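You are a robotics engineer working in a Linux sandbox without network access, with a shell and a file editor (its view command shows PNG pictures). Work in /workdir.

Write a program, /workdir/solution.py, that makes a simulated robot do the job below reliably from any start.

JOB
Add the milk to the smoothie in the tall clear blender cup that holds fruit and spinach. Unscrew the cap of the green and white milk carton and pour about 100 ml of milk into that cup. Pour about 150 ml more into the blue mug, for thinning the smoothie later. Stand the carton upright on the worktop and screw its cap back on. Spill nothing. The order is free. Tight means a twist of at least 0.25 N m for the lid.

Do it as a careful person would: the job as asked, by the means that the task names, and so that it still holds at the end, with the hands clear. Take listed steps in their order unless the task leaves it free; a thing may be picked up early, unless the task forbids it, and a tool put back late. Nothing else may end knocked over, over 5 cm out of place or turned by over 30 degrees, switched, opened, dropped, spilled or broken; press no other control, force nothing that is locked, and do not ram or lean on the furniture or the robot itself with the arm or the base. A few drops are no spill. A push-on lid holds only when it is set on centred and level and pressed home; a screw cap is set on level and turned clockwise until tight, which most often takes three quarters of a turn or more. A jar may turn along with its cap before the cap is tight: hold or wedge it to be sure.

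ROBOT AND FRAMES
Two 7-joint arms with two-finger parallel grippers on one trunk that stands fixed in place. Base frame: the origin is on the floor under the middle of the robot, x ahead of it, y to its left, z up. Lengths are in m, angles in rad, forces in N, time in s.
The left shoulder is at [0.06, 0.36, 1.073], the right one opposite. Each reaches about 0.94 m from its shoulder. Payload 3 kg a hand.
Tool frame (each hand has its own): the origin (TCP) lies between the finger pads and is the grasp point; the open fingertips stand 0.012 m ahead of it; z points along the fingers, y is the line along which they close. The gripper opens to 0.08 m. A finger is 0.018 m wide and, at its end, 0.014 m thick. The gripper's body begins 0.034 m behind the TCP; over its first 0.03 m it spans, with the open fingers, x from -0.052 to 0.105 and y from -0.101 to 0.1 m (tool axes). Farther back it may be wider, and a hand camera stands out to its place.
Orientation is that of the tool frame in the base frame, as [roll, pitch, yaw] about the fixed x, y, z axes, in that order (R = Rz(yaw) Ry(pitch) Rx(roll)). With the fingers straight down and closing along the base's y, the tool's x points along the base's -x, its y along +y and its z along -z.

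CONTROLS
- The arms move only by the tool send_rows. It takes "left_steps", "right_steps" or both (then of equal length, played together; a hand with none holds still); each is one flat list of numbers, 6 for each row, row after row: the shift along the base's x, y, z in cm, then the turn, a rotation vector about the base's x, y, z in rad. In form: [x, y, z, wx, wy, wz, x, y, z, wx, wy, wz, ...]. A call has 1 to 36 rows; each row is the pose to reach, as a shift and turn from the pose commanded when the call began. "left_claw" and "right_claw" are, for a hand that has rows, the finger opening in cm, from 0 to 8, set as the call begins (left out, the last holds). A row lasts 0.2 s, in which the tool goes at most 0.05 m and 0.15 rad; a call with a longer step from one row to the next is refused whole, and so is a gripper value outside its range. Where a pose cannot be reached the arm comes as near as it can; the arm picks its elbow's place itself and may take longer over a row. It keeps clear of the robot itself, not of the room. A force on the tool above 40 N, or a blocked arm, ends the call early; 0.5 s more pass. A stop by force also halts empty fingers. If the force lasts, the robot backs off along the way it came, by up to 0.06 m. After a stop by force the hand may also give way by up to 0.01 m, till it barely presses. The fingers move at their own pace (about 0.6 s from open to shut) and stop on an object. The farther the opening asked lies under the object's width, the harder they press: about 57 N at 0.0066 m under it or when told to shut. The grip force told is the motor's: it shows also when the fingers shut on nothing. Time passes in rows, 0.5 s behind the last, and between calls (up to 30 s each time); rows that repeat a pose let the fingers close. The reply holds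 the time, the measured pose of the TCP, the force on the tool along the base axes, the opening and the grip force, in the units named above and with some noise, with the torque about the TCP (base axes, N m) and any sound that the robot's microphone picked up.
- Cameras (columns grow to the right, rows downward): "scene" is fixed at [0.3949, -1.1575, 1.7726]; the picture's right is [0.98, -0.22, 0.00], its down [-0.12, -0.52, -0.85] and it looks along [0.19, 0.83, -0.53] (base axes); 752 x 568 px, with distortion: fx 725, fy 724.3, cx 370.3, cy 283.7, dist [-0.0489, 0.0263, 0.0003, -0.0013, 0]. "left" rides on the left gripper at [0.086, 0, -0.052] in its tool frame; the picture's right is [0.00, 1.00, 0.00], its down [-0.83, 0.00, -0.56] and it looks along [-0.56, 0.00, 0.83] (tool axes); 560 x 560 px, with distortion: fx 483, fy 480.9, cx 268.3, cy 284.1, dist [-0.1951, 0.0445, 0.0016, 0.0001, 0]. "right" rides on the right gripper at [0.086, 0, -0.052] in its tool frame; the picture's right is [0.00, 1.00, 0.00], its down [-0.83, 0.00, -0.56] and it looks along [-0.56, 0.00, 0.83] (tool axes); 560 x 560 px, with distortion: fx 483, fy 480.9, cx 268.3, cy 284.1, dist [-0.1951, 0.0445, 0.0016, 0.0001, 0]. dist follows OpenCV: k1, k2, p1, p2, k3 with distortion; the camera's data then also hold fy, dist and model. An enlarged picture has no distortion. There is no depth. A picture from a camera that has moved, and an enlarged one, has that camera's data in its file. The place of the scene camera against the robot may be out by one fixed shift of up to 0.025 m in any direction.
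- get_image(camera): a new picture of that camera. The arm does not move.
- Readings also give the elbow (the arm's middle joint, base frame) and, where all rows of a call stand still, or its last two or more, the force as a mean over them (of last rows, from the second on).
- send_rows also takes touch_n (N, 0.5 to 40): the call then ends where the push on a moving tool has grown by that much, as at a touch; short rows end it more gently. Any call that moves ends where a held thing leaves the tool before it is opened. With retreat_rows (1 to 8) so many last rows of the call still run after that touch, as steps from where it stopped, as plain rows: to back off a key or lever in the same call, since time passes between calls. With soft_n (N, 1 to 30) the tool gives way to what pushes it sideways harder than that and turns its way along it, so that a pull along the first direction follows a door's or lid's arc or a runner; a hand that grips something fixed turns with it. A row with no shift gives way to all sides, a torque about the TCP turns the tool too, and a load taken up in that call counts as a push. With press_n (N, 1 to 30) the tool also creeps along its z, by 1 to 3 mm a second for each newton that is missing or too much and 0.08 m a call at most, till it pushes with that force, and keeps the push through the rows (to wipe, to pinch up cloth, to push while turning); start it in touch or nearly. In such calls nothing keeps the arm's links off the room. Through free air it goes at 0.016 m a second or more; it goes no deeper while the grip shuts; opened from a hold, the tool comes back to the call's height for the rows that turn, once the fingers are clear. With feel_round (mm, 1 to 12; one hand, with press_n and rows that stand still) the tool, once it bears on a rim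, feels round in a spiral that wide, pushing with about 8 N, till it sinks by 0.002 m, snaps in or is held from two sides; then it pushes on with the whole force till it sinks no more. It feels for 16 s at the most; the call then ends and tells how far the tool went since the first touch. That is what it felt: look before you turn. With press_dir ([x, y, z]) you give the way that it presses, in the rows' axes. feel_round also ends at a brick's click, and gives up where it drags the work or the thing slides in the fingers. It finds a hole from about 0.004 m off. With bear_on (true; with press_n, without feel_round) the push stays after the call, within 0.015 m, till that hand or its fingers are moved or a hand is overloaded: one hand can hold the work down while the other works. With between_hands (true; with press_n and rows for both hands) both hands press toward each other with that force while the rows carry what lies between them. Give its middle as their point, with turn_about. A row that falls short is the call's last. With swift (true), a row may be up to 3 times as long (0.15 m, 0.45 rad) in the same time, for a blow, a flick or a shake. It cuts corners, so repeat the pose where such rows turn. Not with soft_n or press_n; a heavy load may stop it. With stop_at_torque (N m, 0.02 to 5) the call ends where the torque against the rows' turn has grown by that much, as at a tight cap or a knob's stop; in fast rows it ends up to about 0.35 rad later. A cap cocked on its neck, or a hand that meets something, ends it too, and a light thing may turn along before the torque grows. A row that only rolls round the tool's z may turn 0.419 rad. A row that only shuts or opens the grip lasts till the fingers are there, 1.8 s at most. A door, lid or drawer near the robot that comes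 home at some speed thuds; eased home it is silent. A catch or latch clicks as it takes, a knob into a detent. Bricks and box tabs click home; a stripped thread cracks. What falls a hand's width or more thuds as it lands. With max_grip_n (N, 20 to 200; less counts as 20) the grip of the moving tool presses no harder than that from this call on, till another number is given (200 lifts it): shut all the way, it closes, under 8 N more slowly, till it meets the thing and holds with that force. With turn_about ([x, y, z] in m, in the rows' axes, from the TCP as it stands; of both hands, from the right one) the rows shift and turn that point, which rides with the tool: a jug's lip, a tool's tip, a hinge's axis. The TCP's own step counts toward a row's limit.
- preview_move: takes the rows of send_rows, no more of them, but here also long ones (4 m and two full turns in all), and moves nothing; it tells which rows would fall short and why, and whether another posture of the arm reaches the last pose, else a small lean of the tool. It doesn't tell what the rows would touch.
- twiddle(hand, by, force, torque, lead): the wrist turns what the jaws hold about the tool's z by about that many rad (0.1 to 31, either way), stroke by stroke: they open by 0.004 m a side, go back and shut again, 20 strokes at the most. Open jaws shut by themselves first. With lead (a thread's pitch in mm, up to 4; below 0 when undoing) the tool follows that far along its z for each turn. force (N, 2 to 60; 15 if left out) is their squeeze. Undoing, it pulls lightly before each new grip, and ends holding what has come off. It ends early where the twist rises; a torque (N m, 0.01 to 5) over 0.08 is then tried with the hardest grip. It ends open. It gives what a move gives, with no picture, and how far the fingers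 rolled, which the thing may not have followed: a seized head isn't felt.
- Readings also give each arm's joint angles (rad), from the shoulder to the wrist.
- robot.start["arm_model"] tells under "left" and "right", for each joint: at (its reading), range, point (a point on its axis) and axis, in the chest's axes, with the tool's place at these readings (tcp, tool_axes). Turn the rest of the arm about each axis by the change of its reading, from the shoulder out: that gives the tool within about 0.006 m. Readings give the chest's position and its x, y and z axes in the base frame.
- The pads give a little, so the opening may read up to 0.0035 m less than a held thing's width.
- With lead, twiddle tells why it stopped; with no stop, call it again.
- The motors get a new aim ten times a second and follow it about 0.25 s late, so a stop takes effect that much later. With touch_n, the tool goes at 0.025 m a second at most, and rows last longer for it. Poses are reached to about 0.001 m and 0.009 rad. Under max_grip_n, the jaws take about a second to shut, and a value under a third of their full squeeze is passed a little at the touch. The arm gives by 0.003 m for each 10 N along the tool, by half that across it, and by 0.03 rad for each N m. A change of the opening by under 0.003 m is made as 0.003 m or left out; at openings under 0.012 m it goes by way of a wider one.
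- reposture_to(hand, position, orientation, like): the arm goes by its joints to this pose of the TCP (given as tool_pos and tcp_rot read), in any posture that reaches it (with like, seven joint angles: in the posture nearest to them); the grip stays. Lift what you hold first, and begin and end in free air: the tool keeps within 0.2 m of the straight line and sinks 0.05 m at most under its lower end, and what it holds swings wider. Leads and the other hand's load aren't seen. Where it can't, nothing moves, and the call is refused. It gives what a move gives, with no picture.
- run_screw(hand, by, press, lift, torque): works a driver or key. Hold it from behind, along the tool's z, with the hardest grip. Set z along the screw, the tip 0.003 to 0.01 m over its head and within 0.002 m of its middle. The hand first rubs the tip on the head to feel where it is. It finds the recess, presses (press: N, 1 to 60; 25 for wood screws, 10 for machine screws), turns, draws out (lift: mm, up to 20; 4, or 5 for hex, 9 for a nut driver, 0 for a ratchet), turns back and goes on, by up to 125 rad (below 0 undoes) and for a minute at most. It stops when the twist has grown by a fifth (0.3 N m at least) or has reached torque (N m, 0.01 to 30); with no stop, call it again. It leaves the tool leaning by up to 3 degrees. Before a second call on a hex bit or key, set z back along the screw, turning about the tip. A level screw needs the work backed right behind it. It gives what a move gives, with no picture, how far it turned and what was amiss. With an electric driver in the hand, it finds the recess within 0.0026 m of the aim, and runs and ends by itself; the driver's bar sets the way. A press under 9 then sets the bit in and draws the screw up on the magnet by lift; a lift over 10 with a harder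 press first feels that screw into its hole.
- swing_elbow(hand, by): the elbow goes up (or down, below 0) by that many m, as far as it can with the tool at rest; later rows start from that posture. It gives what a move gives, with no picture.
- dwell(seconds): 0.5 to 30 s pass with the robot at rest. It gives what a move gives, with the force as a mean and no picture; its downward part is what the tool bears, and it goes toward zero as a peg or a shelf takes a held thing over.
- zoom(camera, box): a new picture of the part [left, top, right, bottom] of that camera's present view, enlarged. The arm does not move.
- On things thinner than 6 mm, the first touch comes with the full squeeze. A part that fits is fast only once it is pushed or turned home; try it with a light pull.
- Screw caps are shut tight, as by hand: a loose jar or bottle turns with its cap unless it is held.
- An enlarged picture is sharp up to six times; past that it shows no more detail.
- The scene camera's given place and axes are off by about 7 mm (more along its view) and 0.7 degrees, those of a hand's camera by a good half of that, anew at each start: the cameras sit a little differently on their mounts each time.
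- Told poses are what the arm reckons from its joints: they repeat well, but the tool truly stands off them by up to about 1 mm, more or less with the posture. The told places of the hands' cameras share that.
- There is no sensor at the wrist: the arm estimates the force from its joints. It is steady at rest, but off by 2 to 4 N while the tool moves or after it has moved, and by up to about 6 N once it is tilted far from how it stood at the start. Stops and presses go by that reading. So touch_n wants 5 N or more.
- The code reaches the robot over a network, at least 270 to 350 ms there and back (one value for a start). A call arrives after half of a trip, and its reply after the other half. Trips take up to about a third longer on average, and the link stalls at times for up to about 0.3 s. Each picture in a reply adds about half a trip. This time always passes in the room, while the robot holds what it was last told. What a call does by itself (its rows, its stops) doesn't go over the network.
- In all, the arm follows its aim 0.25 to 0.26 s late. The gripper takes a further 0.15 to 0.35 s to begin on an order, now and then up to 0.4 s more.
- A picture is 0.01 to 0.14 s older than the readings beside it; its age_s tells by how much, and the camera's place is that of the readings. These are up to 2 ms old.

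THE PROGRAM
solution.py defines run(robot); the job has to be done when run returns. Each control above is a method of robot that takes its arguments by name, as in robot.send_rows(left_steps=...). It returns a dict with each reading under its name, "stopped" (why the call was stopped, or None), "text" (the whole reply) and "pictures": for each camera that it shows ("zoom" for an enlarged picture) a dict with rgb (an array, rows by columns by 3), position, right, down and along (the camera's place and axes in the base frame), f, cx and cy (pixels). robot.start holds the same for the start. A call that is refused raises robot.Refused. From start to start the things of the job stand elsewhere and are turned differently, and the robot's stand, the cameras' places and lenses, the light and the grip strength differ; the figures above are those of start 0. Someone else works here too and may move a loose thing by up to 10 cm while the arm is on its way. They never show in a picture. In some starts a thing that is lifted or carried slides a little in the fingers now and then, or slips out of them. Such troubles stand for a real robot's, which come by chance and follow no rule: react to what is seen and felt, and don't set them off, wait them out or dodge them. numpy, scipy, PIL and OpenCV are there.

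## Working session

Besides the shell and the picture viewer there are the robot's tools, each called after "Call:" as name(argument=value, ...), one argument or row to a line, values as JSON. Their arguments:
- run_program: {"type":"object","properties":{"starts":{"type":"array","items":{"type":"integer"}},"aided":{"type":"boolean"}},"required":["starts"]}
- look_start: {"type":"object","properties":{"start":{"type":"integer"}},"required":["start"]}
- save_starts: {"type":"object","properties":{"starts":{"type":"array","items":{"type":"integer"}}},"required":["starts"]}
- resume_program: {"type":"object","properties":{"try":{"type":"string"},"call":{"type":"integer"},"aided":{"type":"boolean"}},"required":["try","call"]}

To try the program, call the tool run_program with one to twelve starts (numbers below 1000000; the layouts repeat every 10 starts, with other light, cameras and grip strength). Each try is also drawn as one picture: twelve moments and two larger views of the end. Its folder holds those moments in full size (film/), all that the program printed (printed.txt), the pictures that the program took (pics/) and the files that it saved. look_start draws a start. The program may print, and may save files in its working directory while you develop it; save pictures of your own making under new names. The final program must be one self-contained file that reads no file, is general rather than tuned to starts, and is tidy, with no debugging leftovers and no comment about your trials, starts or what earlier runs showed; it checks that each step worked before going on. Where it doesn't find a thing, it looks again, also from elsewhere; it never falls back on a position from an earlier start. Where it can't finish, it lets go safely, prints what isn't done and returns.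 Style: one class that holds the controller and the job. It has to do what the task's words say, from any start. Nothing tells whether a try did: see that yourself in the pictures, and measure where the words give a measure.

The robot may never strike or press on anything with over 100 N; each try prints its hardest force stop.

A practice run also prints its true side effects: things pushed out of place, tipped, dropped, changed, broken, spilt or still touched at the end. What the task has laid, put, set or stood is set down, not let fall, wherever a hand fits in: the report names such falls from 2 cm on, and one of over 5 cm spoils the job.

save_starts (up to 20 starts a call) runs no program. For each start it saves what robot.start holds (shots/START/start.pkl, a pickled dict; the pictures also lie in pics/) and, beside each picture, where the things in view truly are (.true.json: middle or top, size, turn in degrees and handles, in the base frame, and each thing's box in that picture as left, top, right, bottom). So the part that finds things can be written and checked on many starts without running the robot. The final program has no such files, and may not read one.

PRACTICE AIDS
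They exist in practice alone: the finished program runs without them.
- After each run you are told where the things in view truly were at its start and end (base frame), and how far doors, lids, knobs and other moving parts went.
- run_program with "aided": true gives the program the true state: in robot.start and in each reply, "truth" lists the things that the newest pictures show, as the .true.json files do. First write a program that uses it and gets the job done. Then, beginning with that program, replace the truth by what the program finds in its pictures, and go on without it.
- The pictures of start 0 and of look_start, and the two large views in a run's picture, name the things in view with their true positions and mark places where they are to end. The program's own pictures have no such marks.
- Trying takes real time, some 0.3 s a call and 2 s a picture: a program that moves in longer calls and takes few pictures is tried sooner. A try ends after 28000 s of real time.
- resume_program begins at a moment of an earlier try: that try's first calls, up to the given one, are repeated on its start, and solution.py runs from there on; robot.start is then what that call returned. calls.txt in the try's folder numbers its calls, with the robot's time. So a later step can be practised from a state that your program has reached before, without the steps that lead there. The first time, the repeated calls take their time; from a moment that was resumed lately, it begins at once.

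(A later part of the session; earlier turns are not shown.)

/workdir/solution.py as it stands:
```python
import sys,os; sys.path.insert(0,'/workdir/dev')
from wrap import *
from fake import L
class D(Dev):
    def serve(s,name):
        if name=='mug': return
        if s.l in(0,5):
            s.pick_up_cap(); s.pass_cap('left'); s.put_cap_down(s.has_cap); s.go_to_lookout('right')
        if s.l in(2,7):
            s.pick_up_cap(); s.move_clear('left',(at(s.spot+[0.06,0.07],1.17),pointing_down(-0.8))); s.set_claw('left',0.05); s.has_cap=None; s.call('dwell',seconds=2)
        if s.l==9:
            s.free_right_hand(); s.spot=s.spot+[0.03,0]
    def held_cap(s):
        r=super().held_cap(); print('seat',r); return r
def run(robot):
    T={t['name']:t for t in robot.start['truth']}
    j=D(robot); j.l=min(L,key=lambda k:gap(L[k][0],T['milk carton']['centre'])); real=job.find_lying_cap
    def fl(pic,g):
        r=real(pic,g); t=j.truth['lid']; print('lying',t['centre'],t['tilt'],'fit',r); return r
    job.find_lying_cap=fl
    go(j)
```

```bash
cd /workdir/dev; sed -n 520,930p job.py
```

```text
    steps = np.clip(np.nan_to_num(light[:-6] - light[6:]), -0.1, 0.15).mean(1)
    steps = np.pad(steps - uniform_filter1d(steps, 31), 3)
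    level = heights[np.argmax(steps)]
    return level if steps.max() > 0.05 or level < 0.009 else None


# ---------------------------------------------------------------------------------------------- the job

class MilkJob:
    """The controller of both arms, and the job's steps. A step that cannot be done raises RuntimeError."""

    def __init__(self, robot):
        self.robot = robot
        self.readings = dict(robot.start)
        self.hand_points = lattice(HAND_BOXES)
        self.shoulder, self.camera, self.mount_error = {}, {}, {}
        for hand in ("left", "right"):
            self.shoulder[hand] = np.add(robot.start["chest position"], robot.start["arm_model"][hand]["point"][1])
            (p, axes), pic = self.pose(hand), robot.start["pictures"][hand]
            self.camera[hand] = (pic["position"] - p) @ axes, axes.T @ camera_axes(pic)
            self.mount_error[hand] = np.zeros(6)
        self.place = {}
        self.edge = self.handle = self.carton_yaw = None
        self.spot = self.spot_yaw = None
        self.grip_pose = self.load = self.lip = None
        self.has_cap = self.cap_rest = None
        self.closed = True

        self.served = dict.fromkeys(AMOUNTS, 0.0)
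        self.milk = self.gains = self.poured = self.weights = None

    # ------------------------------------------------------------------------------------------ motion

    def call(self, control, **arguments):
        reply = getattr(self.robot, control)(**arguments)
        self.readings.update(reply)
        return reply

    def pose(self, hand):
        axes = Rotation.from_euler("xyz", self.readings[hand + "_tcp_rot"]).as_matrix()
        return np.array(self.readings[hand + "_tool_pos"]), axes

    def send(self, hand, poses, **options):
        """Plays poses as the rows of one call; tells whether they ran to their end."""
        start, axes = self.pose(hand)
        rows = np.ravel([np.r_[100 * (p - start), turn_between(axes, r)] for p, r in poses])
        stop = self.call("send_rows", **{hand + "_steps": rows.tolist()}, **options)["stopped"]
        if stop and "left the tool" in stop and self.has_cap == hand:
            self.has_cap = None
            reached = np.argmin([pose_gap(self.pose(hand), pose) for pose in poses])
            return self.send(hand, poses[reached:], **options)
        return not stop

    def glide(self, hand, *waypoints, step=0.035, swing=0.11, **options):
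        """Goes through waypoints, easing in and out, at about `step` (m) or `swing` (rad) a row."""
        poses = [self.pose(hand), *waypoints]
        lengths = [max(np.linalg.norm(b[0] - a[0]) / step, np.linalg.norm(turn_between(a[1], b[1])) / swing, 1e-3)
                   for a, b in zip(poses, poses[1:])]
        marks = np.r_[0, np.cumsum(lengths)]
        calls = int(marks[-1] / 28) + 1
        rows = int(np.ceil(1.25 * marks[-1] / calls))
        u = np.arange(1, rows + 1) / rows
        eased = 0.5 * u + 0.5 * u * u * (3 - 2 * u)
        return all(self.send(hand, between(poses, marks, (k + eased) * marks[-1] / calls), **options)
                   for k in range(calls))

    def travel(self, hand, *waypoints, **options):
        """Glides through free air and makes sure that the hand has arrived."""
        goal = waypoints[-1]
        for route in (waypoints, [goal]):
            if not self.glide(hand, *route, **options):
                raise RuntimeError(f"the {hand} hand was stopped on its way: {self.readings['stopped']}")
            miss = pose_gap(self.pose(hand), goal)
            if miss < 0.004:
                return
        if miss > 0.012:
            raise RuntimeError(f"the {hand} hand does not reach its goal")

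    def set_claw(self, hand, opening):
        self.send(hand, [self.pose(hand)], **{hand + "_claw": 100 * opening})

    def holds(self, hand, width):
        """Whether the fingers press on something of about this width."""
        return abs(self.readings[hand + "_width"] - width + 0.002) < 0.005 and self.readings[hand + "_grip_force"] > 8

    def stretch(self, hand, pose):
        """The distance from the shoulder to the wrist that a pose asks for."""
        along = pose[1][:, 2]
        d = pose[0] - WRIST_BACK * along - self.shoulder[hand]
        return float(np.hypot(d @ along, np.linalg.norm(np.cross(d, along)) - WRIST_OUT))

    def heading(self, hand, xy):
        return float(np.arctan2(xy[1] - self.shoulder[hand][1], xy[0] - self.shoulder[hand][0]))

    def over(self, hand, point, standoff, yaw, lean_toward=None):
        """A pose that points down at a point, leaning outward no more than the arm's reach asks."""
        toward = self.heading(hand, point) if lean_toward is None else lean_toward
        for lean in np.radians(np.arange(0, 39, 3)):
            pose = backed((point, turn(unit(toward - QUARTER) * lean) @ pointing_down(yaw)), standoff)
            if self.stretch(hand, pose) <= REACH:
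                break
        return pose

    def looking_at(self, hand, point, azimuth, elevation, distance):
        """The pose from which a hand's camera looks at a point, with the fingers above its line of sight."""
        along = -np.cos(elevation) * unit(azimuth) - np.sin(elevation) * UP
        right = unit(azimuth - QUARTER)
        offset, mount = self.camera[hand]
        axes = Rotation.from_matrix(np.c_[right, np.cross(along, right), along] @ mount.T).as_matrix()
        return point - distance * along - axes @ offset, axes

    # ----------------------------------------------------------------------------------------- looking

    def picture(self, hand, corrected=True):
        pic = dict(self.call("get_image", camera=hand)["pictures"][hand], tool=self.pose(hand)[1])
        return remounted(pic, self.mount_error[hand]) if corrected else pic

    def enlargement(self, hand, pic, point, half):
        """A new, enlarged picture of what lies within `half` (m) of a point in the present view `pic`."""
        size = half * pic["f"] / np.linalg.norm(point - pic["position"])
        middle = np.clip(project(pic, point), size, np.array(pic["rgb"].shape[1::-1]) - 1 - size)
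        box = [int(v) for v in np.r_[middle - size, middle + size]]
        zoom = self.call("zoom", camera=hand, box=box)["pictures"]["zoom"]
        return remounted(dict(zoom, tool=self.pose(hand)[1]), self.mount_error[hand])

    def go_to_lookout(self, hand, number=0):
        y, yaw = LOOKOUTS[hand][number]
        p, axes = self.pose(hand)
        lookout = np.array([0.39, y, TABLE + 0.53]), turn(unit(yaw - QUARTER) * 0.1) @ pointing_down(yaw)
        self.travel(hand, (at(p, max(p[2], NECK_TOP + 0.05)), axes), lookout, step=0.039, swing=0.118)

    def scan(self, hand, names):
        """Notes the places of those of the things that a hand's camera sees from a lookout; returns the others."""
        pic, missing = self.picture(hand), []
        centre = (0.72, pic["position"][1] + 0.5 * pic["along"][1])
        self.edge = self.edge or find_edge(pic)
        for name in names:
            if name == "carton":
                score, xy, yaw = square_top(pic, centre, 0.36)
                xy, self.carton_yaw = (xy, yaw) if score > 0.35 else (None, self.carton_yaw)
            elif name == "cap":
                xy = spot_cap(pic, centre, 0.36)
            else:
                xy = spot_vessel(pic, name, centre, 0.39, 0.006)
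            if xy is None:
                missing.append(name)
                continue
            self.place[name] = xy
            if name == "mug":
                self.handle = handle_heading(pic, xy)
        return missing

    def search(self, names, hands):
        """Looks for things from one lookout after another."""
        for number in range(3):
            for hand in hands:
                self.go_to_lookout(hand, number)
                names = self.scan(hand, names)
                if number:
                    self.go_to_lookout(hand)
                if not names:
                    return
        raise RuntimeError("not found: the " + " and the ".join(names))

    def glance(self, hand):
        """Measures the carton anew from where a hand is; returns how far off it stood, or infinity if unseen."""
        found = find_carton(self.picture(hand), self.place["carton"])
        if found is None:
            return np.inf
        moved = gap(found[0], self.place["carton"])
        self.place["carton"], self.carton_yaw = found[:2]
        return moved

    def sight_carton(self, hand):
        """Measures the carton, and the camera's error on its mount, in three views; ends right over the cap."""
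        aside = QUARTER if hand == "right" else -QUARTER
        for _ in range(3):
            yaw, views = self.heading(hand, self.place["carton"]), []
            for extra, standoff in ((aside, 0.1), (0.0, 0.1), (0.0, 0.048)):
                yaw = nearest_face(self.carton_yaw, yaw)
                collar = at(self.place["carton"], COLLAR_Z)
                self.travel(hand, self.over(hand, collar, standoff, yaw + extra), swing=0.118)
                pic = self.picture(hand, corrected=False)
                found = find_carton(pic, collar)
                if found is None:
                    return False
                self.place["carton"], self.carton_yaw = found[:2]
                if gap(found[0], collar) > 0.025:
                    break
                views.append((pic, found[2]))
            else:
                error, xy, misfit = fit_mount(views)
                if misfit < 0.0005 and np.linalg.norm(error[:3]) < 0.02:
                    self.mount_error[hand], self.place["carton"] = error, xy
                    return True
        return False

    # ---------------------------------------------------------------------------------------- planning

    def obstacles(self):
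        mug = self.place["mug"]
        cap = [(self.place["cap"], CAP_R, TABLE + 2 * CAP_HALF)] if "cap" in self.place else []
        return [(mug, MUG_R, MUG_RIM), (mug + 0.058 * unit(self.handle)[:2], 0.02, MUG_RIM - 0.008),
                (self.place["cup"], CUP_R, CUP_RIM), *cap]

    def carton_points(self, xy, yaw):
        side = (-CARTON_HALF, CARTON_HALF)
        return placed((at(xy, 0), turn(UP * yaw)), lattice([(side, side, (TABLE, CARTON_TOP))], 0.01))

    def side_pose(self, xy, yaw, standoff=0.0):
        return backed((at(xy, SIDE_GRIP), pointing_level(yaw)), 0.005 + standoff)

    def choose_spot(self, yaws):
        """Picks a free place on the worktop where the right hand can hold the carton and the left turn its cap."""
        front = min(self.place[name][0] for name in ("carton", "mug", "cup")) - 0.04
        front = front if self.edge is None else min(self.edge, front)
        obstacles, choices = self.obstacles(), []
        for x in np.arange(front + 0.045, self.place["cup"][0] - 0.16, 0.01):
            for y in np.arange(-0.24, 0.2, 0.01):
                room = min(gap((x, y), xy) - radius for xy, radius, _ in obstacles) - np.sqrt(2) * CARTON_HALF
                stretch = max(self.stretch(hand, (at((x, y), z), pointing_down(0)))
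                              for hand, z in (("left", CAP_GRIP + 0.012), ("right", TOP_GRIP)))
                cost = (gap((x, y), (0.57, 0.0)) + 2 * max(0, 0.06 - room) + 1.5 * max(0, front + 0.07 - x)
                        + 3 * max(0, stretch - 0.67))
                if room > 0.01 and stretch < REACH + 0.008:
                    choices += [(cost + 0.5 * abs(yaw - QUARTER), x, y, yaw) for yaw in yaws]
        for _, x, y, yaw in sorted(choices):
            way_in = [self.side_pose((x, y), yaw, standoff) for standoff in np.linspace(0, 0.2, 6)]
            if all(lift_needed(placed(pose, self.hand_points), obstacles, 0.012) == 0 for pose in way_in):
                self.spot, self.spot_yaw = np.array([x, y]), yaw
                return
        raise RuntimeError("there is no free place for the carton within both hands' reach")

    def pour_path(self, name, yaw):
        """The right hand's way from the standing carton to the vessel, and its poses by tilt over the vessel."""
        tilts, poses = np.radians(np.arange(48, 106, 3.0)), []
        for tilt in tilts:
            aside = np.interp(np.degrees(tilt), [63, 78], [0.021, 0.002])
            lip = at(self.place[name], RIM[name] + 0.03) - 0.012 * unit(yaw - QUARTER) - aside * unit(yaw)
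            axes = pointing_level(yaw, tilt)
            poses.append((lip - axes @ self.lip, axes))
        poses = raised_clear(poses, self.load, self.obstacles(), slope=1.5)
        way = between([shifted(self.grip_pose, CARRY_HEIGHT * UP), poses[0]], [0, 1], np.linspace(0, 1, 16))
        return raised_clear(way, self.load, self.obstacles()), tilts, poses

    def choose_pour(self, name):
        """Picks the direction in which the fingers point while pouring, and a watching pose clear of that pour."""
        def pour_cost(yaw):
            way, _, poses = self.pour_path(name, yaw)
            stretch = max(self.stretch("right", pose) for pose in way + poses)
            return 0.02 * abs(yaw - 1.45) + poses[11][0][2] + 5 * max(0, stretch - REACH + 0.01)

        yaw = min(np.radians(np.arange(55, 111, 9.0)), key=pour_cost)
        way, _, poses = self.pour_path(name, yaw)
        swept = cKDTree(np.concatenate([placed(pose, self.load) for pose in way[::2] + poses[::3]]))
        aim, elevation, distance, best = (TABLE + 0.09, 0.33, 0.3, 0.35) if name == "cup" else (TABLE + 0.06, 1.0, 0.38, 0)

        def view(azimuth):
            return self.looking_at("left", at(self.place[name], aim), azimuth, elevation, distance)

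        def view_cost(azimuth):
            points = placed(view(azimuth), self.hand_points)
            room = swept.query(points, distance_upper_bound=0.04)[0].min()
            sight = at(self.place[name], TABLE + 0.01) + np.linspace(0.15, 1, 18)[:, None] * (
                view(azimuth)[0] - at(self.place[name], TABLE + 0.01))
            hidden = name == "cup" and lift_needed(sight, self.obstacles()[:2], 0.025) > 0.01
            return (0.02 * abs(azimuth - yaw - best) + 3 * max(0, 0.04 - room) + 0.03 * hidden
                    + 5 * max(0, self.stretch("left", view(azimuth)) - REACH + 0.01)
                    + max(0, points[:, 1].max() - self.shoulder["left"][1] - 0.22))

        return yaw, view(min(np.radians(np.arange(15, 136, 10.0)), key=view_cost))

    # -------------------------------------------------------------------------------------- the carton

    def holds_carton(self):
        return self.holds("right", 2 * CARTON_HALF)

    def carry(self, *waypoints, **options):
        """Glides with the carton; tells whether it arrived and is still held."""
        return self.glide("right", *waypoints, **options) and self.holds_carton()

    def lower_carton(self, height):
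        """Lowers the upright carton till the worktop bears it; returns by how much the TCP stays above `height`."""
        p, axes = self.pose("right")
        self.glide("right", (at(p, height - 0.003), axes), step=0.0025, touch_n=9)
        return self.pose("right")[0][2] - height

    def carry_by_top(self):
        """Takes the carton by its top and stands it on the work spot; tells whether it arrived."""
        if not self.sight_carton("right"):
            return False
        xy, looking = self.place["carton"], self.pose("right")[1][:, 1]
        yaw = nearest_face(self.carton_yaw, np.arctan2(looking[1], looking[0]) - QUARTER)
        grasp = self.over("right", at(xy, TOP_GRIP), 0, yaw, lean_toward=yaw)
        self.travel("right", backed(grasp, 0.055))
        arrived = self.glance("right") < 0.004 and self.glide("right", grasp, step=0.005, touch_n=9)
        if arrived:
            self.set_claw("right", 0)
            arrived = self.holds_carton()
        if arrived:
            self.scan("left", ["mug", "cup"])
            self.choose_spot(np.radians([90, 70, 50]))
            grasp = self.pose("right")
            swing = turn(UP * (nearest_face(self.spot_yaw, self.heading("right", self.spot)) - yaw))
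            goal = at(self.spot, 0) + swing @ (grasp[0] - at(xy, 0)), swing @ grasp[1]
            ends = [shifted(pose, CARRY_HEIGHT * UP) for pose in (grasp, goal)]
            load = (self.carton_points(xy, yaw) - grasp[0]) @ grasp[1]
            way = raised_clear(between(ends, [0, 1], np.linspace(0, 1, 20)), load, self.obstacles())
            arrived = self.carry(way[0], step=0.008) and self.carry(*way, ends[1], step=0.025, swing=0.09)
            if self.holds_carton():
                self.lower_carton(grasp[0][2])
        if arrived:
            self.place["carton"], self.carton_yaw = self.spot, self.spot_yaw
        self.set_claw("right", 0.08)
        self.travel("right", backed(self.pose("right"), 0.07))
        return arrived

    def side_route(self):
        """The right hand's way from over the work spot to beside it."""
        turning = at(self.spot, TABLE + 0.3) - 0.22 * unit(self.spot_yaw), pointing_down(self.spot_yaw)
        return [turning, shifted(self.side_pose(self.spot, self.spot_yaw, 0.135), 0.035 * UP),
                self.side_pose(self.spot, self.spot_yaw, 0.085)]

    def on_spot(self):
        askew = abs(nearest_face(self.carton_yaw, self.spot_yaw) - self.spot_yaw)
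        return gap(self.place["carton"], self.spot) < 0.02 and askew < 0.2

    def close_from_side(self):
        """Closes the right hand on the carton while the left camera watches; tells whether it holds."""
        xy, yaw = self.place["carton"], nearest_face(self.carton_yaw, self.spot_yaw)
        self.travel("right", self.side_pose(xy, yaw, 0.055), step=0.015)
        if self.glance("left") > 0.003 or not self.glide("right", self.side_pose(xy, yaw), step=0.005, touch_n=9):
            return False
        self.set_claw("right", 0)
        if not self.holds_carton() or self.glance("left") > 0.008:
            return False
        self.note_grip()
        return True

    def note_grip(self):
        """Notes how the standing carton sits in the right hand."""
        self.grip_pose = p, axes = self.pose("right")
        xy = self.place["carton"]
        self.load = np.r_[self.hand_points, (self.carton_points(xy, self.carton_yaw) - p) @ axes]
        self.lip = (at(xy, NECK_TOP) - p) @ axes - [0, NECK_R, 0]

    def release_carton(self):
        self.grip_pose = None
        self.set_claw("right", 0.08)
        p, axes = backed(self.pose("right"), 0.085)
        self.travel("right", (p, axes), step=0.015)

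    def hold_from_side(self):
        """Takes the carton from the side where it stands, if that is the work spot; tells whether it holds."""
        for _ in range(2):
            seen = self.look_at_neck() < np.inf if self.mount_error["left"].any() else self.sight_carton("left")
            if not (seen and self.on_spot()):
                break
            if self.close_from_side():
                return True
            self.set_claw("right", 0.08)
            self.travel("right", self.side_route()[-1], step=0.015)
        self.withdraw()
        return False

    def withdraw(self):
        """Takes the open right hand from beside the carton up into free air, and the left to its lookout."""
        self.go_to_lookout("left")
        p, axes = self.pose("right")
        self.travel("right", (p + 0.04 * UP - 0.05 * axes[:, 2], axes), self.side_route()[0], swing=0.118)

    def take_carton(self):
        """Brings the carton to the work spot and holds it there from the side."""
        for number in range(4):
            self.go_to_lookout("left")
            self.search(["carton"], ("right", "left"))
            if (number == 0 and self.spot is not None and self.on_spot()) or self.carry_by_top():
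                self.set_claw("right", 0.08)
                self.travel("right", *self.side_route(), swing=0.118)
                if self.hold_from_side():
                    return
        raise RuntimeError("the carton could not be taken")

    def stand_carton(self, way):
        """Brings the carton back along the way of a pour and stands it; takes it afresh if it slid or slipped."""
        p = self.pose("right")[0]
        reached = np.argmin([np.linalg.norm(p - pose[0]) for pose in way])
        over_spot = shifted(self.grip_pose, CARRY_HEIGHT * UP)
        if self.holds_carton():
            self.carry(*way[reached::-1], over_spot, step=0.02, swing=0.06)
        if self.holds_carton():
            early = self.lower_carton(self.grip_pose[0][2])
            if self.look_at_neck() < 0.003 and early < 0.002:
                return
            self.release_carton()
            if self.hold_from_side():
                return
        else:
            self.release_carton()
            self.withdraw()
        self.take_carton()

    # ----------------------------------------------------------------------------------------- the cap

    def holds_cap(self, hand="left"):
        return self.holds(hand, 2 * CAP_R)

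    def cap_pose(self, rise=0.0):
        """The pose in which the left hand grips the closed cap, or a pose right above it."""
        return at(self.place["carton"], CAP_GRIP + rise), pointing_down(self.spot_yaw - QUARTER)
```

```bash
cd /workdir/dev; sed -n 930,1300p job.py
```

```text
    def hover(self):
        """Takes the left hand to where it sees the neck, and what it holds, from above."""
        yaw = self.spot_yaw - QUARTER
        self.move_watcher(self.over("left", at(self.place["carton"], COLLAR_Z) + 0.004 * unit(yaw), 0.075, yaw))
        if abs(self.readings["left_joint angles"][2]) > 0.6:
            self.call("swing_elbow", hand="left", by=0.1)

    def look_at_neck(self):
        self.hover()
        return self.glance("left")

    def held_cap(self):
        """How the cap sits in the hovering hand: a shift and a turn (tool axes), or None if that is unclear."""
        pic, seat = self.picture("left"), backed(self.pose("left"), -0.008)
        return fit_cap(self.enlargement("left", pic, seat[0], 0.026), seat)

    def unscrew(self):
        self.travel("left", self.cap_pose(0.022), left_claw=4.5)
        if not self.glide("left", self.cap_pose(), step=0.005, touch_n=9):
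            raise RuntimeError("the fingers do not get round the cap")
        self.closed = False
        for _ in range(3):
            self.call("twiddle", hand="left", by=-9, force=40, torque=1.5, lead=-3)
            if self.holds_cap():
                self.has_cap = "left"
                self.travel("left", backed(self.pose("left"), 0.03), step=0.008)
                self.hover()
                return
        raise RuntimeError("the cap does not come off")

    def set_cap_on(self):
        """Sets the held cap level on the neck, allowing for how it has slid, and grips it centred; tells success."""
        seen = self.held_cap()
        slid = np.zeros(4) if seen is None or self.cap_rest is None else (seen - self.cap_rest) * [1, 0, 1, 1]
        astray = np.linalg.norm(slid[:3]) > 0.002 or abs(slid[3]) > 0.08
        p, axes = self.cap_pose(0.013)
        if astray:
            middle = p + axes @ (0.008 * UP)
            axes = axes @ turn([0, -slid[3], 0])
            p = middle - axes @ (0.008 * UP + slid[:3])
        self.travel("left", (p + 0.015 * UP, axes), (p, axes), step=0.008)
        if not self.holds_cap():
            return False
        self.send("left", [self.pose("left")] * 6, press_n=6)
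        if astray:
            self.set_claw("left", 0.045)
            self.travel("left", self.cap_pose(0.005), step=0.004)
            self.set_claw("left", 0)
            self.send("left", [self.pose("left")] * 6, press_n=6)
        return self.holds_cap()

    def screw_on(self):
        for _ in range(4):
            if not self.holds_cap():
                self.fetch_cap()
            if self.grip_pose is None:
                self.take_carton()
            if self.look_at_neck() == np.inf or not self.set_cap_on():
                continue
            stop = str(self.call("twiddle", hand="left", by=12, force=40, torque=CAP_TORQUE, lead=3)["stopped"])
            self.has_cap = None
            self.travel("left", backed(self.pose("left"), 0.03), step=0.01)
            self.travel("left", self.cap_pose(0.03), swing=0.118)
            tight = "twist" in stop or "too hard" in stop
            self.closed = tight and cap_misfit(self.picture("left"), self.place["carton"]) < 0.0016
            if self.closed:
                return
            self.unscrew()
        raise RuntimeError("the cap does not go on tight")

    # -------------------------------------------------------------------------- the cap on the worktop

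    def standing_things(self):
        """What a hand that works at the worktop has to keep clear of."""
        xy = self.place["carton"]
        holder = [(xy - back * unit(self.spot_yaw)[:2], 0.1, SIDE_GRIP + 0.065) for back in (0.08, 0.2)]
        return self.obstacles()[:3] + [(xy, np.sqrt(2) * CARTON_HALF, NECK_TOP)] + (holder if self.grip_pose else [])

    def move_clear(self, hand, pose):
        """Takes a hand to a pose, rising over the carton and the vessels on the way."""
        line = between([self.pose(hand), pose], [0, 1], np.linspace(0, 1, 20))
        self.travel(hand, *raised_clear(line, self.hand_points, self.standing_things(), slope=2), pose)

    def cap_grasp(self, hand, xy, lean, rooms=(0.025, 0.018, 0.01)):
        """A pose with room about it, leaning outward by so much, that grips a cap on the worktop; or None."""
        for room, extra in itertools.product(rooms, (0, 0.4, -0.4, 0.8, -0.8, 1.2, -1.2, 1.6, -1.6)):
            yaw = self.heading(hand, xy) + extra
            axes = turn(unit(yaw - QUARTER) * lean) @ pointing_down(yaw)
            pose = backed((at(xy, TABLE + CAP_HALF + 0.01 * lean), axes), 0.008)
            free = lift_needed(placed(pose, self.hand_points) + room * UP, self.standing_things(), room) == 0
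            if free and self.stretch(hand, pose) < REACH:
                return pose
        return None

    def pick_up_cap(self):
        """Finds the cap and picks it up; returns the hand, its lean and whether the cap lay upside down, or None."""
        self.go_to_lookout("left")
        if "cap" in self.scan("left", ["cap", "mug"]) or not self.cap_grasp("left", self.place["cap"], 0.0):
            self.free_right_hand()
            self.search(["cap"], ("left", "right"))
        for lean, hand in itertools.product((0.0, 0.15, 0.3), ("left", "right")):
            grasp = self.cap_grasp(hand, self.place["cap"], lean)
            if grasp:
                break
        else:
            raise RuntimeError("the cap has fallen where neither hand can take it")
        self.set_claw(hand, 0.05)
        self.move_clear(hand, backed(grasp, 0.06))
        zoom = self.enlargement(hand, self.picture(hand), at(self.place["cap"], TABLE + CAP_HALF), 0.036)
        found = find_lying_cap(zoom, self.place["cap"])
        if found is not None:
            grasp = shifted(grasp, at(found[0] - self.place["cap"], 0))
            self.travel(hand, backed(grasp, 0.025))
            self.glide(hand, grasp, step=0.005, touch_n=9)
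            self.set_claw(hand, 0)
            self.has_cap = hand if self.holds_cap(hand) else None
            del self.place["cap"]
            self.travel(hand, backed(grasp, 0.05), step=0.012)
        return hand, lean, found is not None and found[1]

    def pass_cap(self, giver):
        """Passes the cap from one hand to the other, fingertips to fingertips, which turns it over."""
        taker = "left" if giver == "right" else "right"
        middle = np.array([self.spot[0], 0.0, NECK_TOP + 0.14])
        poses = {"right": backed((middle, pointing_level(QUARTER)), 0.008),
                 "left": backed((middle, pointing_level(-QUARTER, QUARTER)), 0.008)}
        self.go_to_lookout(giver)
        self.free_right_hand()
        self.travel(giver, backed(poses[giver], 0.06), poses[giver])
        self.travel(taker, backed(poses[taker], 0.08), **{taker + "_claw": 5})
        if self.holds_cap(giver) and self.glide(taker, poses[taker], step=0.006, touch_n=9):
            self.set_claw(taker, 0)
        if self.holds_cap(taker):
            self.set_claw(giver, 0.05)
            self.has_cap = taker
        for hand in (giver, taker):
            self.travel(hand, backed(poses[hand], 0.07), step=0.015)
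            self.go_to_lookout(hand)

    def put_cap_down(self, hand, lean=0.0):
        """Lays the held cap on a free part of the worktop that the left hand reaches."""
        places = plane(self.spot + [0.06, 0.06], 0.2, 0.02, 0).reshape(-1, 3)[:, :2]
        places = places[(places[:, 0] > self.spot[0] - 0.025) & (places[:, 0] < self.place["cup"][0] - 0.13)]
        for xy in sorted(places, key=lambda xy: gap(xy, self.spot + [0.08, 0.11])):
            grasp = self.cap_grasp(hand, xy, lean, rooms=[0.025])
            if grasp and self.cap_grasp("left", xy, 0.0, rooms=[0.025]):
                self.move_clear(hand, backed(grasp, 0.025))
                if self.has_cap:
                    self.glide(hand, grasp, step=0.005, touch_n=7)
                    self.has_cap, self.place["cap"] = None, xy
                self.set_claw(hand, 0.05)
                self.move_clear(hand, (at(grasp[0], NECK_TOP + 0.03), grasp[1]))
                return
        raise RuntimeError("there is no free place to lay the cap down")

    def fetch_cap(self):
        """Brings the cap from the worktop into the left hand, top up."""
        for _ in range(6):
            hand, lean, upside_down = self.pick_up_cap()
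            if self.has_cap and upside_down and not lean:
                self.pass_cap(hand)
                hand, upside_down = self.has_cap or hand, self.has_cap == hand
            if self.has_cap == "left" and not lean and not upside_down:
                return
            if self.has_cap:
                self.put_cap_down(hand, lean)
            self.go_to_lookout(hand)
        raise RuntimeError("the cap could not be brought back to the carton")

    # ----------------------------------------------------------------------------------------- pouring

    def move_watcher(self, pose):
        """Takes the left hand to a pose by a way that passes over everything on the worktop."""
        def lifted(p, axes):
            rise = max(0.0, NECK_TOP + 0.055 - p[2])
            return p + rise * (UP - 0.6 * unit(self.heading("left", p))), axes

        self.travel("left", lifted(*self.pose("left")), lifted(*pose), pose)

    def measure_vessel(self, name):
        """Measures a vessel from where the left hand is; returns how far off it stood, or infinity if unseen."""
        pic = self.picture("left")
        rough = spot_vessel(pic, name, self.place[name], 0.14, 0.004)
        if rough is None:
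            return np.inf
        zoom = self.enlargement("left", pic, at(rough, RIM[name] - 0.02), 0.08)
        rim = find_rim(zoom, name, rough)
        xy = rough if rim is None else rim
        moved, self.place[name] = gap(xy, self.place[name]), xy
        if name == "mug":
            self.handle = handle_heading(pic, xy)
        return moved

    def drift(self, name):
        """How far a vessel now stands from its noted place, as the watching camera sees it."""
        if name == "mug":
            return self.measure_vessel("mug")
        rough = spot_vessel(self.picture("left"), "cup", self.place["cup"], 0.1, 0.003)
        return np.inf if rough is None else gap(rough, self.place["cup"])

    def watch(self, name):
        """Finds a vessel and takes the left camera to where it sees the milk rise; returns the pour's direction."""
        for _ in range(4):
            moved = 0.0
            if name == "cup":
                xy = self.place["cup"]
                self.move_watcher(self.looking_at("left", at(xy, CUP_RIM - 0.02), self.heading("left", xy) + np.pi, 0.72, 0.35))
                moved = self.measure_vessel("cup")
            if moved < np.inf:
                yaw, view = self.choose_pour(name)
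                self.move_watcher(view)
                moved = self.drift(name)
            if moved < 0.015:
                return yaw
            if moved == np.inf:
                self.search([name], ("left",))
        raise RuntimeError(f"the {name} does not stay in view")

    def roll(self):
        """The right hand's roll about its fingers, from the pose in which it holds a thing upright."""
        axes = self.pose("right")[1]
        return float(np.arctan2(axes[2, 1], -axes[2, 0]))

    def start_guesses(self, name):
        """Lays out weighted guesses of the milk in the carton and of how readily it flows, for a new pour."""
        usual, spread = (740, 150) if self.milk is None else (self.weights @ self.milk, 15)
        grids = np.meshgrid(np.arange(max(usual - 240, 100), usual + 241, 3.0), np.geomspace(0.75, 1.33, 5))
        self.milk, self.gains = (grid.ravel() for grid in grids)
        self.poured = np.full_like(self.milk, self.served[name])
        self.weights = np.exp(-0.5 * (np.log(self.gains) / 0.12) ** 2)
        self.reweigh(name, (self.milk - usual) / spread)

    def reweigh(self, name, misses):
        """Lowers the weight of each guess by its miss (in standard deviations), allowing for stray readings."""
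        self.weights = self.weights * (1 + misses ** 2 / 6) ** -3.5
        self.weights /= self.weights.sum()
        self.served[name] = float(self.weights @ self.poured)

    def tip(self, name, path, rolls):
        """Rolls the carton over a vessel and books what flows out; returns the pause before the rows, or None."""
        start, then = self.roll(), self.readings["t"]
        ran = self.send("right", between(path[1], path[0], rolls))
        pause = max(0.0, self.readings["t"] - then - 0.5 + ARM_LAG - ROW_TIME * len(rolls))
        rolls = rolls + (self.roll() - rolls[-1]) * np.arange(1, len(rolls) + 1) / len(rolls)
        left = drained(self.milk, self.gains, tilt_course(start, pause, rolls))
        self.milk, self.poured = left, self.poured + self.milk - left
        self.served[name] = float(self.weights @ self.poured)
        return pause if ran and self.holds_carton() else None

    def read_level(self, name, pic):
        """Favours the guesses that agree with the level of the milk in a picture of a vessel."""
        level = (cup_level if name == "cup" else mug_level)(pic, self.place[name])
        if level is not None:
            levels, amounts = SCALES[name]
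            seen = np.interp(level, levels, amounts)
            self.reweigh(name, (np.clip(self.poured, amounts[0], amounts[-1]) - seen) / (4 + 0.04 * seen))

    def next_rolls(self, name, path, pause):
        """Plans the next call of a pour: its rolls, and whether it ends by tipping back with the amount reached."""
        roll, likely = self.roll(), self.weights > 1e-3 * self.weights.max()
        milk, gains, weights = self.milk[likely], self.gains[likely], self.weights[likely] / self.weights[likely].sum()

        def outcome(*calls):
            starts = [roll] + [rolls[-1] for rolls in calls]
            course = np.concatenate([tilt_course(start, pause, rolls) for start, rolls in zip(starts, calls)])
            return self.served[name] + weights @ (milk - drained(milk, gains, course))

        def too_fast(goal):
            return weights @ (gains * outflow(milk - kept_volume(goal)) > POUR_RATE) > 0.15

        goal = roll
        while goal < path[0][-1] and not too_fast(goal + 0.002):
            goal += 0.002
        onward = np.linspace(roll, goal, 2 + int((goal - roll) / 0.02))[1:]
        back = -np.radians([3, 7, 11])
        if outcome(onward, goal + back) < AMOUNTS[name]:
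            return onward, False
        stays = np.r_[roll, onward, np.full(10, goal)]
        endings = [np.r_[stays[1:n + 1], stays[n] + back] for n in range(len(stays))]
        return min(endings, key=lambda rolls: abs(outcome(rolls) - AMOUNTS[name])), True

    def meter(self, name, path):
        """Pours into a vessel till it holds its amount, by a model of the flow that each picture corrects."""
        view, xy = self.picture("left"), self.place[name]
        window = (at(xy, TABLE + 0.05), 0.062) if name == "cup" else (at(xy, TABLE + 0.07), 0.052)
        self.start_guesses(name)
        pause = 1.2
        for _ in range(60):
            rolls, ending = self.next_rolls(name, path, min(pause, 1.6))
            pause = self.tip(name, path, rolls)
            if pause is None:
                return
            self.read_level(name, self.enlargement("left", view, *window))
            if ending and self.served[name] > AMOUNTS[name] - 8:
                return

    def serve(self, name):
        for _ in range(3):
            if self.grip_pose is None:
                self.take_carton()
            way, *path = self.pour_path(name, self.watch(name))
            if (self.carry(way[0], step=0.008) and self.carry(*way, path[1][0], step=0.02, swing=0.06)
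                    and self.drift(name) < 0.015):
                self.meter(name, path)
                if self.holds_carton():
                    self.carry(*between(path[1], path[0], np.linspace(self.roll(), path[0][0], 8)), swing=0.09)
            self.stand_carton(way)
            if self.served[name] > AMOUNTS[name] - 12:
                return
        raise RuntimeError(f"the pour into the {name} could not be finished")

    # ----------------------------------------------------------------------------------- the whole job

    def open_carton(self):
        self.search(["mug", "cup"], ("left", "right"))
        self.take_carton()
        self.unscrew()
        if self.has_cap:
            self.cap_rest = self.held_cap()
            self.put_cap_down("left")

    def free_right_hand(self):
        """Stands the carton if it is still held, lets go of it and takes the right hand clear."""
        if self.holds_carton():
            p = self.pose("right")[0]
            if self.grip_pose is None:
                self.lower_carton(TOP_GRIP)
            elif p[2] > SIDE_GRIP + 0.01:
                self.glide("right", (p, self.grip_pose[1]), shifted(self.grip_pose, CARRY_HEIGHT * UP), step=0.02)
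                self.lower_carton(SIDE_GRIP)
            self.release_carton()
        if self.pose("right")[0][2] < CARTON_TOP - 0.04:
            self.withdraw()
        self.go_to_lookout("right")

    def free_left_hand(self):
        """Lays the cap down if it is still held, and takes the left hand clear."""
        if self.has_cap:
            self.put_cap_down(self.has_cap)
        self.set_claw("left", 0.08)
        self.go_to_lookout("left")

    def attempt(self, step, *arguments):
        """Runs a step; says why if it cannot be done, and tells whether it was."""
        try:
            step(*arguments)
            return True
        except Exception as trouble:  # whatever went wrong, the hands still have to let go safely
            print(f"Stopped: {trouble}.")
            return False

    def run(self):
        if self.attempt(self.open_carton):
            for name in AMOUNTS:
                self.attempt(self.serve, name)
            self.attempt(self.screw_on)
        self.attempt(self.free_right_hand)
        self.attempt(self.free_left_hand)
        for name, amount in AMOUNTS.items():
            verdict = "Done" if abs(self.served[name] - amount) < 0.2 * amount else "Not done"
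            print(f"{verdict}: about {self.served[name]:.0f} ml of {amount} ml of milk went into the {name}.")
        print("The carton is closed." if self.closed else "Not done: the carton's cap is not screwed on.")


def run(robot):
    warnings.filterwarnings("ignore", message="Gimbal lock")
    MilkJob(robot).run()
```

```bash
cd /workdir/dev; cat wrap.py; cat ed.py; cat sh2.py; cat fake.py
```

```text
import sys,pickle,time,traceback,numpy as np,warnings
warnings.filterwarnings('ignore')
import job
from job import *
np.set_printoptions(precision=4,suppress=True,linewidth=200)
class Dev(job.MilkJob):
    n=0; k=0; truth={}
    def log(s,*a):
        print(*a,file=open('log.txt','a'))
    def call(s,control,**a):
        t0=time.time(); r=super().call(control,**a); s.n+=1; fr=[f.name for f in traceback.extract_stack()[:-1] if f.filename.endswith(('job.py','wrap.py','solution.py')) and f.name not in('noted_','<genexpr>','call','send','glide','run','attempt','logged','picture','enlargement')]
        s.truth=dict(s.truth,**{t['name']:t for t in r.get('truth',[])})
        T={t['name']:t for t in r.get('truth',[])}
        tr=' '.join('%s%s y%s t%s'%(n[:4],T[n]['centre'],T[n]['yaw'],T[n]['tilt']) for n in('milk carton','lid','mug','tall blender cup') if n in T)
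        ex={x:b for x,b in r.items() if not x.startswith(('left_','right_','chest','head')) and x not in('text','t','truth','pictures') and b not in(None,'')}
        h='left' if any('left' in str(x) for x in list(a)+[a.get('hand'),a.get('camera')]) else 'right'; R=s.readings
        st='' if control in('get_image','zoom') else '%s %s F%s T%s w%s g%s q%s'%(R[h+'_tool_pos'],R[h+'_tcp_rot'],R[h+'_force'],R[h+'_wrist_torque'],R[h+'_width'],R[h+'_grip_force'],np.round(R[h+'_joint angles'],2).tolist())
        s.log(s.n,'t',R['t'],'(%.0f)'%(time.time()-t0),'/'.join(fr[-3:]),control,h,st,ex or '','|',tr)
        s.where='_'.join(fr[-2:]); s.T=T
        return r
    def keep(s,pic,kind):
        pickle.dump(dict(pic,truth=s.T,place=dict(s.place),t=s.readings['t']),open('%03d_%s_%s.pkl'%(s.n,s.where,kind),'wb')); return pic
    def picture(s,hand,corrected=True): return s.keep(super().picture(hand,corrected),hand)
    def enlargement(s,*a): return s.keep(super().enlargement(*a),'zoom')
    tips=[]
    def tip(s,name,path,rolls):
        a=dict(name=name,then=s.readings['t'],start=s.roll(),rolls=rolls,zero=0.0); r=super().tip(name,path,rolls)
        a.update(t=s.readings['t'],end=s.roll(),pause=r,served=s.served[name],n=s.n,F=s.readings['right_force']); s.tips.append(a); pickle.dump(s.tips,open('tips.pk','wb'))
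        s.log('   ## tip %s %.1f->%.1f rows %d pause %s served %.0f left %.0f gain %.2f'%(name,np.degrees(a['start']),np.degrees(a['end']),len(rolls),r,a['served'],s.weights@s.milk,s.weights@s.gains)); return r
    def read_level(s,name,pic):
        super().read_level(name,pic); s.log('   ## read -> %.0f'%(s.served[name]))
    def attempt(s,step,*a):
        def logged(*a):
            try: step(*a)
            except Exception: s.log(traceback.format_exc()); raise
        return super().attempt(logged,*a)
    def note(s,tag):
        s.log('   ##',tag,{k:np.round(v,4).tolist() for k,v in s.place.items()},'yaw',s.carton_yaw and round(np.degrees(s.carton_yaw),1),'handle',s.handle and round(np.degrees(s.handle)),'edge',s.edge,'spot',s.spot,s.spot_yaw,'mount',{h:np.round(1e3*m,1).tolist() for h,m in s.mount_error.items()})
def noted(name):
    def noted_(s,*a,**k):
        r=getattr(super(Dev,s),name)(*a,**k); s.note('%s%s -> %s'%(name,[x for x in a if isinstance(x,(str,list))],r if not isinstance(r,tuple) else r[0])); return r
    setattr(Dev,name,noted_)
for n in('scan','sight_carton','glance','choose_spot','measure_vessel','drift','held_cap','lower_carton','choose_pour','pick_up_cap'):
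    if hasattr(job.MilkJob,n): noted(n)
def go(j):
    t0=time.time()
    try: j.run(); print('ended t',j.readings['t'],'wall %.0f'%(time.time()-t0))
    except Exception as e: j.log(traceback.format_exc()); print('FAILED t',j.readings['t'],repr(e)[:200])
def weigh(j,name,wt,tag=''):
    """dev only: put a thing on the kitchen scale with the left hand and photograph the display"""
    S=np.array([wt[0]-0.015-0.025,wt[1]+0.525+0.02]); xy=j.place[name]; h='left'
    yaw=nearest_face(j.carton_yaw,0.0) if name=='carton' else j.heading(h,xy); yawS=j.heading(h,S)
    side=0 if name=='carton' else (1 if name=='cup' else (-1 if np.sin(j.handle-yaw)>0 else 1))
    z={'carton':TOP_GRIP,'mug':MUG_RIM-0.011,'cup':CUP_RIM-0.008}[name]; r={'carton':0,'mug':0.037,'cup':0.0385}[name]
    def P(xy,yaw,dz,lean): return at(xy,z+dz)+side*r*unit(yaw+QUARTER),turn(unit(yaw-QUARTER)*lean)@pointing_down(yaw)
    for lean in np.radians(np.arange(0,61,3)):
        if max(j.stretch(h,P(xy,yaw,0.02,lean)),j.stretch(h,P(S,yawS,0.04,lean)))<0.69: break
    a,b=P(xy,yaw,0,lean),P(S,yawS,0.018,lean); op=0.08 if name=='carton' else 0.034
    def hi(p,dz): return shifted(p,dz*UP-0.5*dz*unit(j.heading(h,p[0])))
    def carry(a,b,up):
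        j.travel(h,backed(a,0.05),left_claw=op*100); j.glide(h,a,step=0.008); j.set_claw(h,0)
        j.glide(h,shifted(a,0.02*UP),hi(a,up),hi(b,up),shifted(b,0.02*UP),step=0.022); j.glide(h,shifted(b,-0.002*UP),step=0.003,touch_n=12)
        j.set_claw(h,op); j.glide(h,backed(j.pose(h),0.06))
    up=0.13 if name=='carton' else 0.11 if name=='cup' and j.place['mug'][0]>0.7 else 0.045
    j.move_watcher(backed(a,0.1)); carry(a,b,up)
    D=np.array([wt[0]-0.015,wt[1]+0.525-0.085,0.918])
    j.move_watcher(j.looking_at(h,D,np.pi+0.25,0.9,0.42)); pic=j.picture(h)
    zm=j.enlargement(h,pic,D,0.06); cv2.imwrite('scale_%s%s.png'%(name,tag),zm['rgb'][...,::-1])
    j.move_watcher(backed(b,0.1))
    if name=='carton':
        A=np.array([wt[0]-0.29,wt[1]+0.67]); carry(b,P(A,j.heading(h,A),0,lean),0.04)
    else: carry(b,a,up)
    j.go_to_lookout(h)
class Ed:
    def __init__(e,f='/workdir/dev/job.py'): e.f=f; e.s=open(f).read()
    def rep(e,a,b):
        assert e.s.count(a)==1,(e.s.count(a),a); e.s=e.s.replace(a,b)
    def cut(e,a,b,new):
        assert e.s.count(a)==1,(e.s.count(a),a); i=e.s.index(a); j=e.s.index(b,i) if b else len(e.s); e.s=e.s[:i]+new+e.s[j:]
    def save(e): open(e.f,'w').write(e.s)
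import sys,re
d='../runs/'+sys.argv[1]; a,b=int(sys.argv[2]),int(sys.argv[3]); n=0
for l in open(d+'/log.txt'):
    m=re.match(r'(\d+) t ([\d.]+) \(\d+\) (\S*) (\w+) (\w+) (.*)\|(.*)',l)
    if m:
        n=int(m[1])
        if not a<=n<=b or m[4] in('get_image','zoom'): continue
        r=m[6]; g=re.match(r'(\[.*?\]) (\[.*?\]) F(\[.*?\]) T(\[.*?\]) w(\S+) g(\S+) q(\[.*?\])(.*)',r)
        ex=re.sub(r'"\w+ joints allow.*?\]','',g[8]); ex=re.sub(r"[{}']|out of reach, approached as far as the arm can|\(1 is at the shoulder\)|; the commanded pose is now the measured one","",ex).strip(' ,')[:130]
        f=lambda s,k:'['+','.join('%.*f'%(k,float(x)) for x in s[1:-1].split(','))+']'
        tr=' '.join(re.findall(r'(?:milk|lid)\[.*?\] y\S+ t\S+',m[7])).replace(', ',',')
        print(n,m[3].replace('/travel','').split('/',1)[-1][:24],m[5][0],f(g[1],3),'F'+f(g[3],0),'w%.0f'%(1e3*float(g[5])),'q'+f(g[7],1) if 'q' in sys.argv[4:] else '',ex,tr if 't' in sys.argv[4:] else '')
    elif a<=n<=b and '##' in l and 'n' in sys.argv[4:]: print('    ',l.strip().split(' {')[0][:80],re.findall(r"'carton': \[.*?\]",l))
# kinematic stand-in: checks rows, reach, and planning for all layouts (no pictures)
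import numpy as np,pickle,time,job
from job import *
from kin import Arm
np.set_printoptions(precision=3,suppress=True,linewidth=200)
L={0:((.634,-.488),-69,(.602,.237),173,(.856,-.001)),1:((.691,-.01),-154,(.67,.264),65,(.856,.049)),2:((.634,-.011),57,(.575,.43),18,(.806,.099)),3:((.679,-.092),26,(.59,.08),75,(.806,-.002)),4:((.64,-.408),-39,(.685,-.02),5,(.906,.049)),5:((.56,-.295),-170,(.566,.334),157,(.856,.048)),6:((.522,-.236),-101,(.611,.283),27,(.856,.099)),7:((.73,-.347),21,(.63,.272),-59,(.906,-.001)),8:((.739,-.186),37,(.539,.308),-58,(.856,.049)),9:((.635,-.213),84,(.627,.307),65,(.856,.048))}
class R: start=pickle.load(open('/workdir/shots/0/start.pkl','rb'))
def setup(l,dm=(0,0),dc=(0,0)):
    c,cy,m,h,k=L[l]; j=MilkJob(R); j.handle=np.radians(h); j.place=dict(carton=np.array(c),mug=np.array(m)-0.019*unit(j.handle)[:2]+dm,cup=np.array(k)+dc); j.edge=k[0]-0.351
    return j
def plan(j):
    t0=time.process_time(); j.choose_spot(np.radians([90,70,50])); out='spot %s %d'%(j.spot,np.degrees(j.spot_yaw))
    j.place['carton']=j.spot; j.carton_yaw=j.spot_yaw; p,a=j.side_pose(j.spot,j.spot_yaw); j.pose=lambda h:(p,a); j.note_grip()
    for n in('cup','mug'):
        yaw,v=j.choose_pour(n); way,tl,po=j.pour_path(n,yaw); lip=[placed(x,j.lip)[2]-RIM[n] for x in po]
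        d=v[0]-at(j.place[n],0); sw=np.concatenate([placed(x,j.load) for x in way+po]); pts=placed(v,j.hand_points)
        out+=' | %s yaw %d az %d sR %.3f sL %.3f room %.3f ymax %.2f lip %s lift %.3f'%(n,np.degrees(yaw),np.degrees(np.arctan2(d[1],d[0])),max(j.stretch('right',x) for x in way+po),j.stretch('left',v),cKDTree(sw).query(pts)[0].min(),pts[:,1].max(),np.round(1e3*np.array(lip)[[0,5,8,11,14]]),way[0][0][2]-SIDE_GRIP)
    return out+' %.1fs'%(time.process_time()-t0)
if __name__=='__main__':
    for l in L: print(l,plan(setup(l)))
```

```bash
cd /workdir/dev; for r in 010_start62 010_start69; do echo == $r; grep -n "unscrew\|set_cap_on\|screw_on" ../runs/$r/log.txt | awk '{print $1}' | tr '\n' ' '; echo; done; python3 sh2.py 010_start69 0 400 t | grep -i "unscrew\|set_cap\|screw_on" | cut -c1-260
```

```text
== 010_start62
46:36 47:37 48:38 49:39 88: 
== 010_start69
46:36 47:37 48:38 49:39 68:56 69:57 71:59 89:73 100:81 101:82 102:83 114:92 116:93 117:94 119:95 120:96 121:97 122:98 123:99 124:100 125:101 126:102 127:103 128:104 133: 134: 136: 
36 unscrew l [0.572,-0.002,1.160] F[-2,-0,2] w45   milk[0.571,-0.001,1.017] y90.0 t0 lid[0.571,-0.001,1.131] y90.0 t0
37 open_carton/unscrew l [0.572,-0.001,1.139] F[0,0,2] w45   milk[0.571,-0.001,1.017] y90.0 t0 lid[0.571,-0.001,1.131] y90.0 t0
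38 open_carton/unscrew l [0.570,-0.002,1.148] F[0,1,-0] w26  stopped: it has come off its thread and is still held, fingers rolled: -7.33, strokes: 3 milk[0.571,-0.001,1.017] y90.0 t0 lid[0.571,-0.001,1.14] y151.0 t1
39 unscrew l [0.570,-0.002,1.179] F[-0,1,-1] w26   milk[0.571,-0.001,1.016] y90.0 t0 lid[0.571,-0.001,1.171] y151.0 t1
95 set_cap_on l [0.572,-0.001,1.151] F[1,0,0] w26   milk[0.57,0.0,1.017] y91.0 t0 lid[0.574,0.0,1.143] y90.0 t0
96 screw_on/set_cap_on l [0.572,-0.001,1.147] F[-1,0,6] w26   milk[0.57,0.0,1.017] y91.0 t0 lid[0.574,-0.001,1.139] y90.0 t0
97 screw_on l [0.559,-0.006,1.151] F[-0,-1,2] w11  stopped: the grip shut on nothing, fingers rolled: 4.363, strokes: 2 milk[0.571,0.0,1.017] y91.0 t0 lid[0.557,-0.004,1.137] y-86.0 t85
98 screw_on l [0.559,-0.006,1.181] F[1,2,-2] w11   milk[0.57,0.0,1.017] y91.0 t0 lid[0.558,-0.003,1.166] y-84.0 t86
99 screw_on l [0.573,-0.001,1.169] F[-0,0,2] w11   milk[0.57,0.0,1.017] y91.0 t0 lid[0.571,-0.001,1.154] y-10.0 t87
100 unscrew l [0.572,-0.001,1.161] F[2,1,3] w44   milk[0.57,0.0,1.017] y91.0 t0 lid[0.571,0.0,1.145] y-35.0 t81
101 screw_on/unscrew l [0.573,-0.001,1.138] F[-0,0,2] w44   milk[0.57,0.0,1.017] y91.0 t0 lid[0.571,0.0,1.145] y-35.0 t81
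102 screw_on/unscrew l [0.571,-0.000,1.142] F[-2,0,-0] w34  heard: crack, fingers rolled: -9.006, strokes: 4 milk[0.571,0.001,1.017] y92.0 t0 lid[0.574,0.007,1.146] y-72.0 t132
103 screw_on/unscrew l [0.570,0.001,1.143] F[-0,-0,2] w32  stopped: it turns too hard, or the strokes slip, at about 0.73 N m, heard: thud, thud, thud, fingers rolled: -5.76, strokes: 5 milk[0.571,0.001,1.016] y93.0 t0
104 screw_on/unscrew l [0.570,0.000,1.148] F[-2,2,0] w29  stopped: it turns too hard, or the strokes slip, at about 0.50 N m, fingers rolled: -3.979, strokes: 5 milk[0.57,0.002,1.017] y92.0 t1
```

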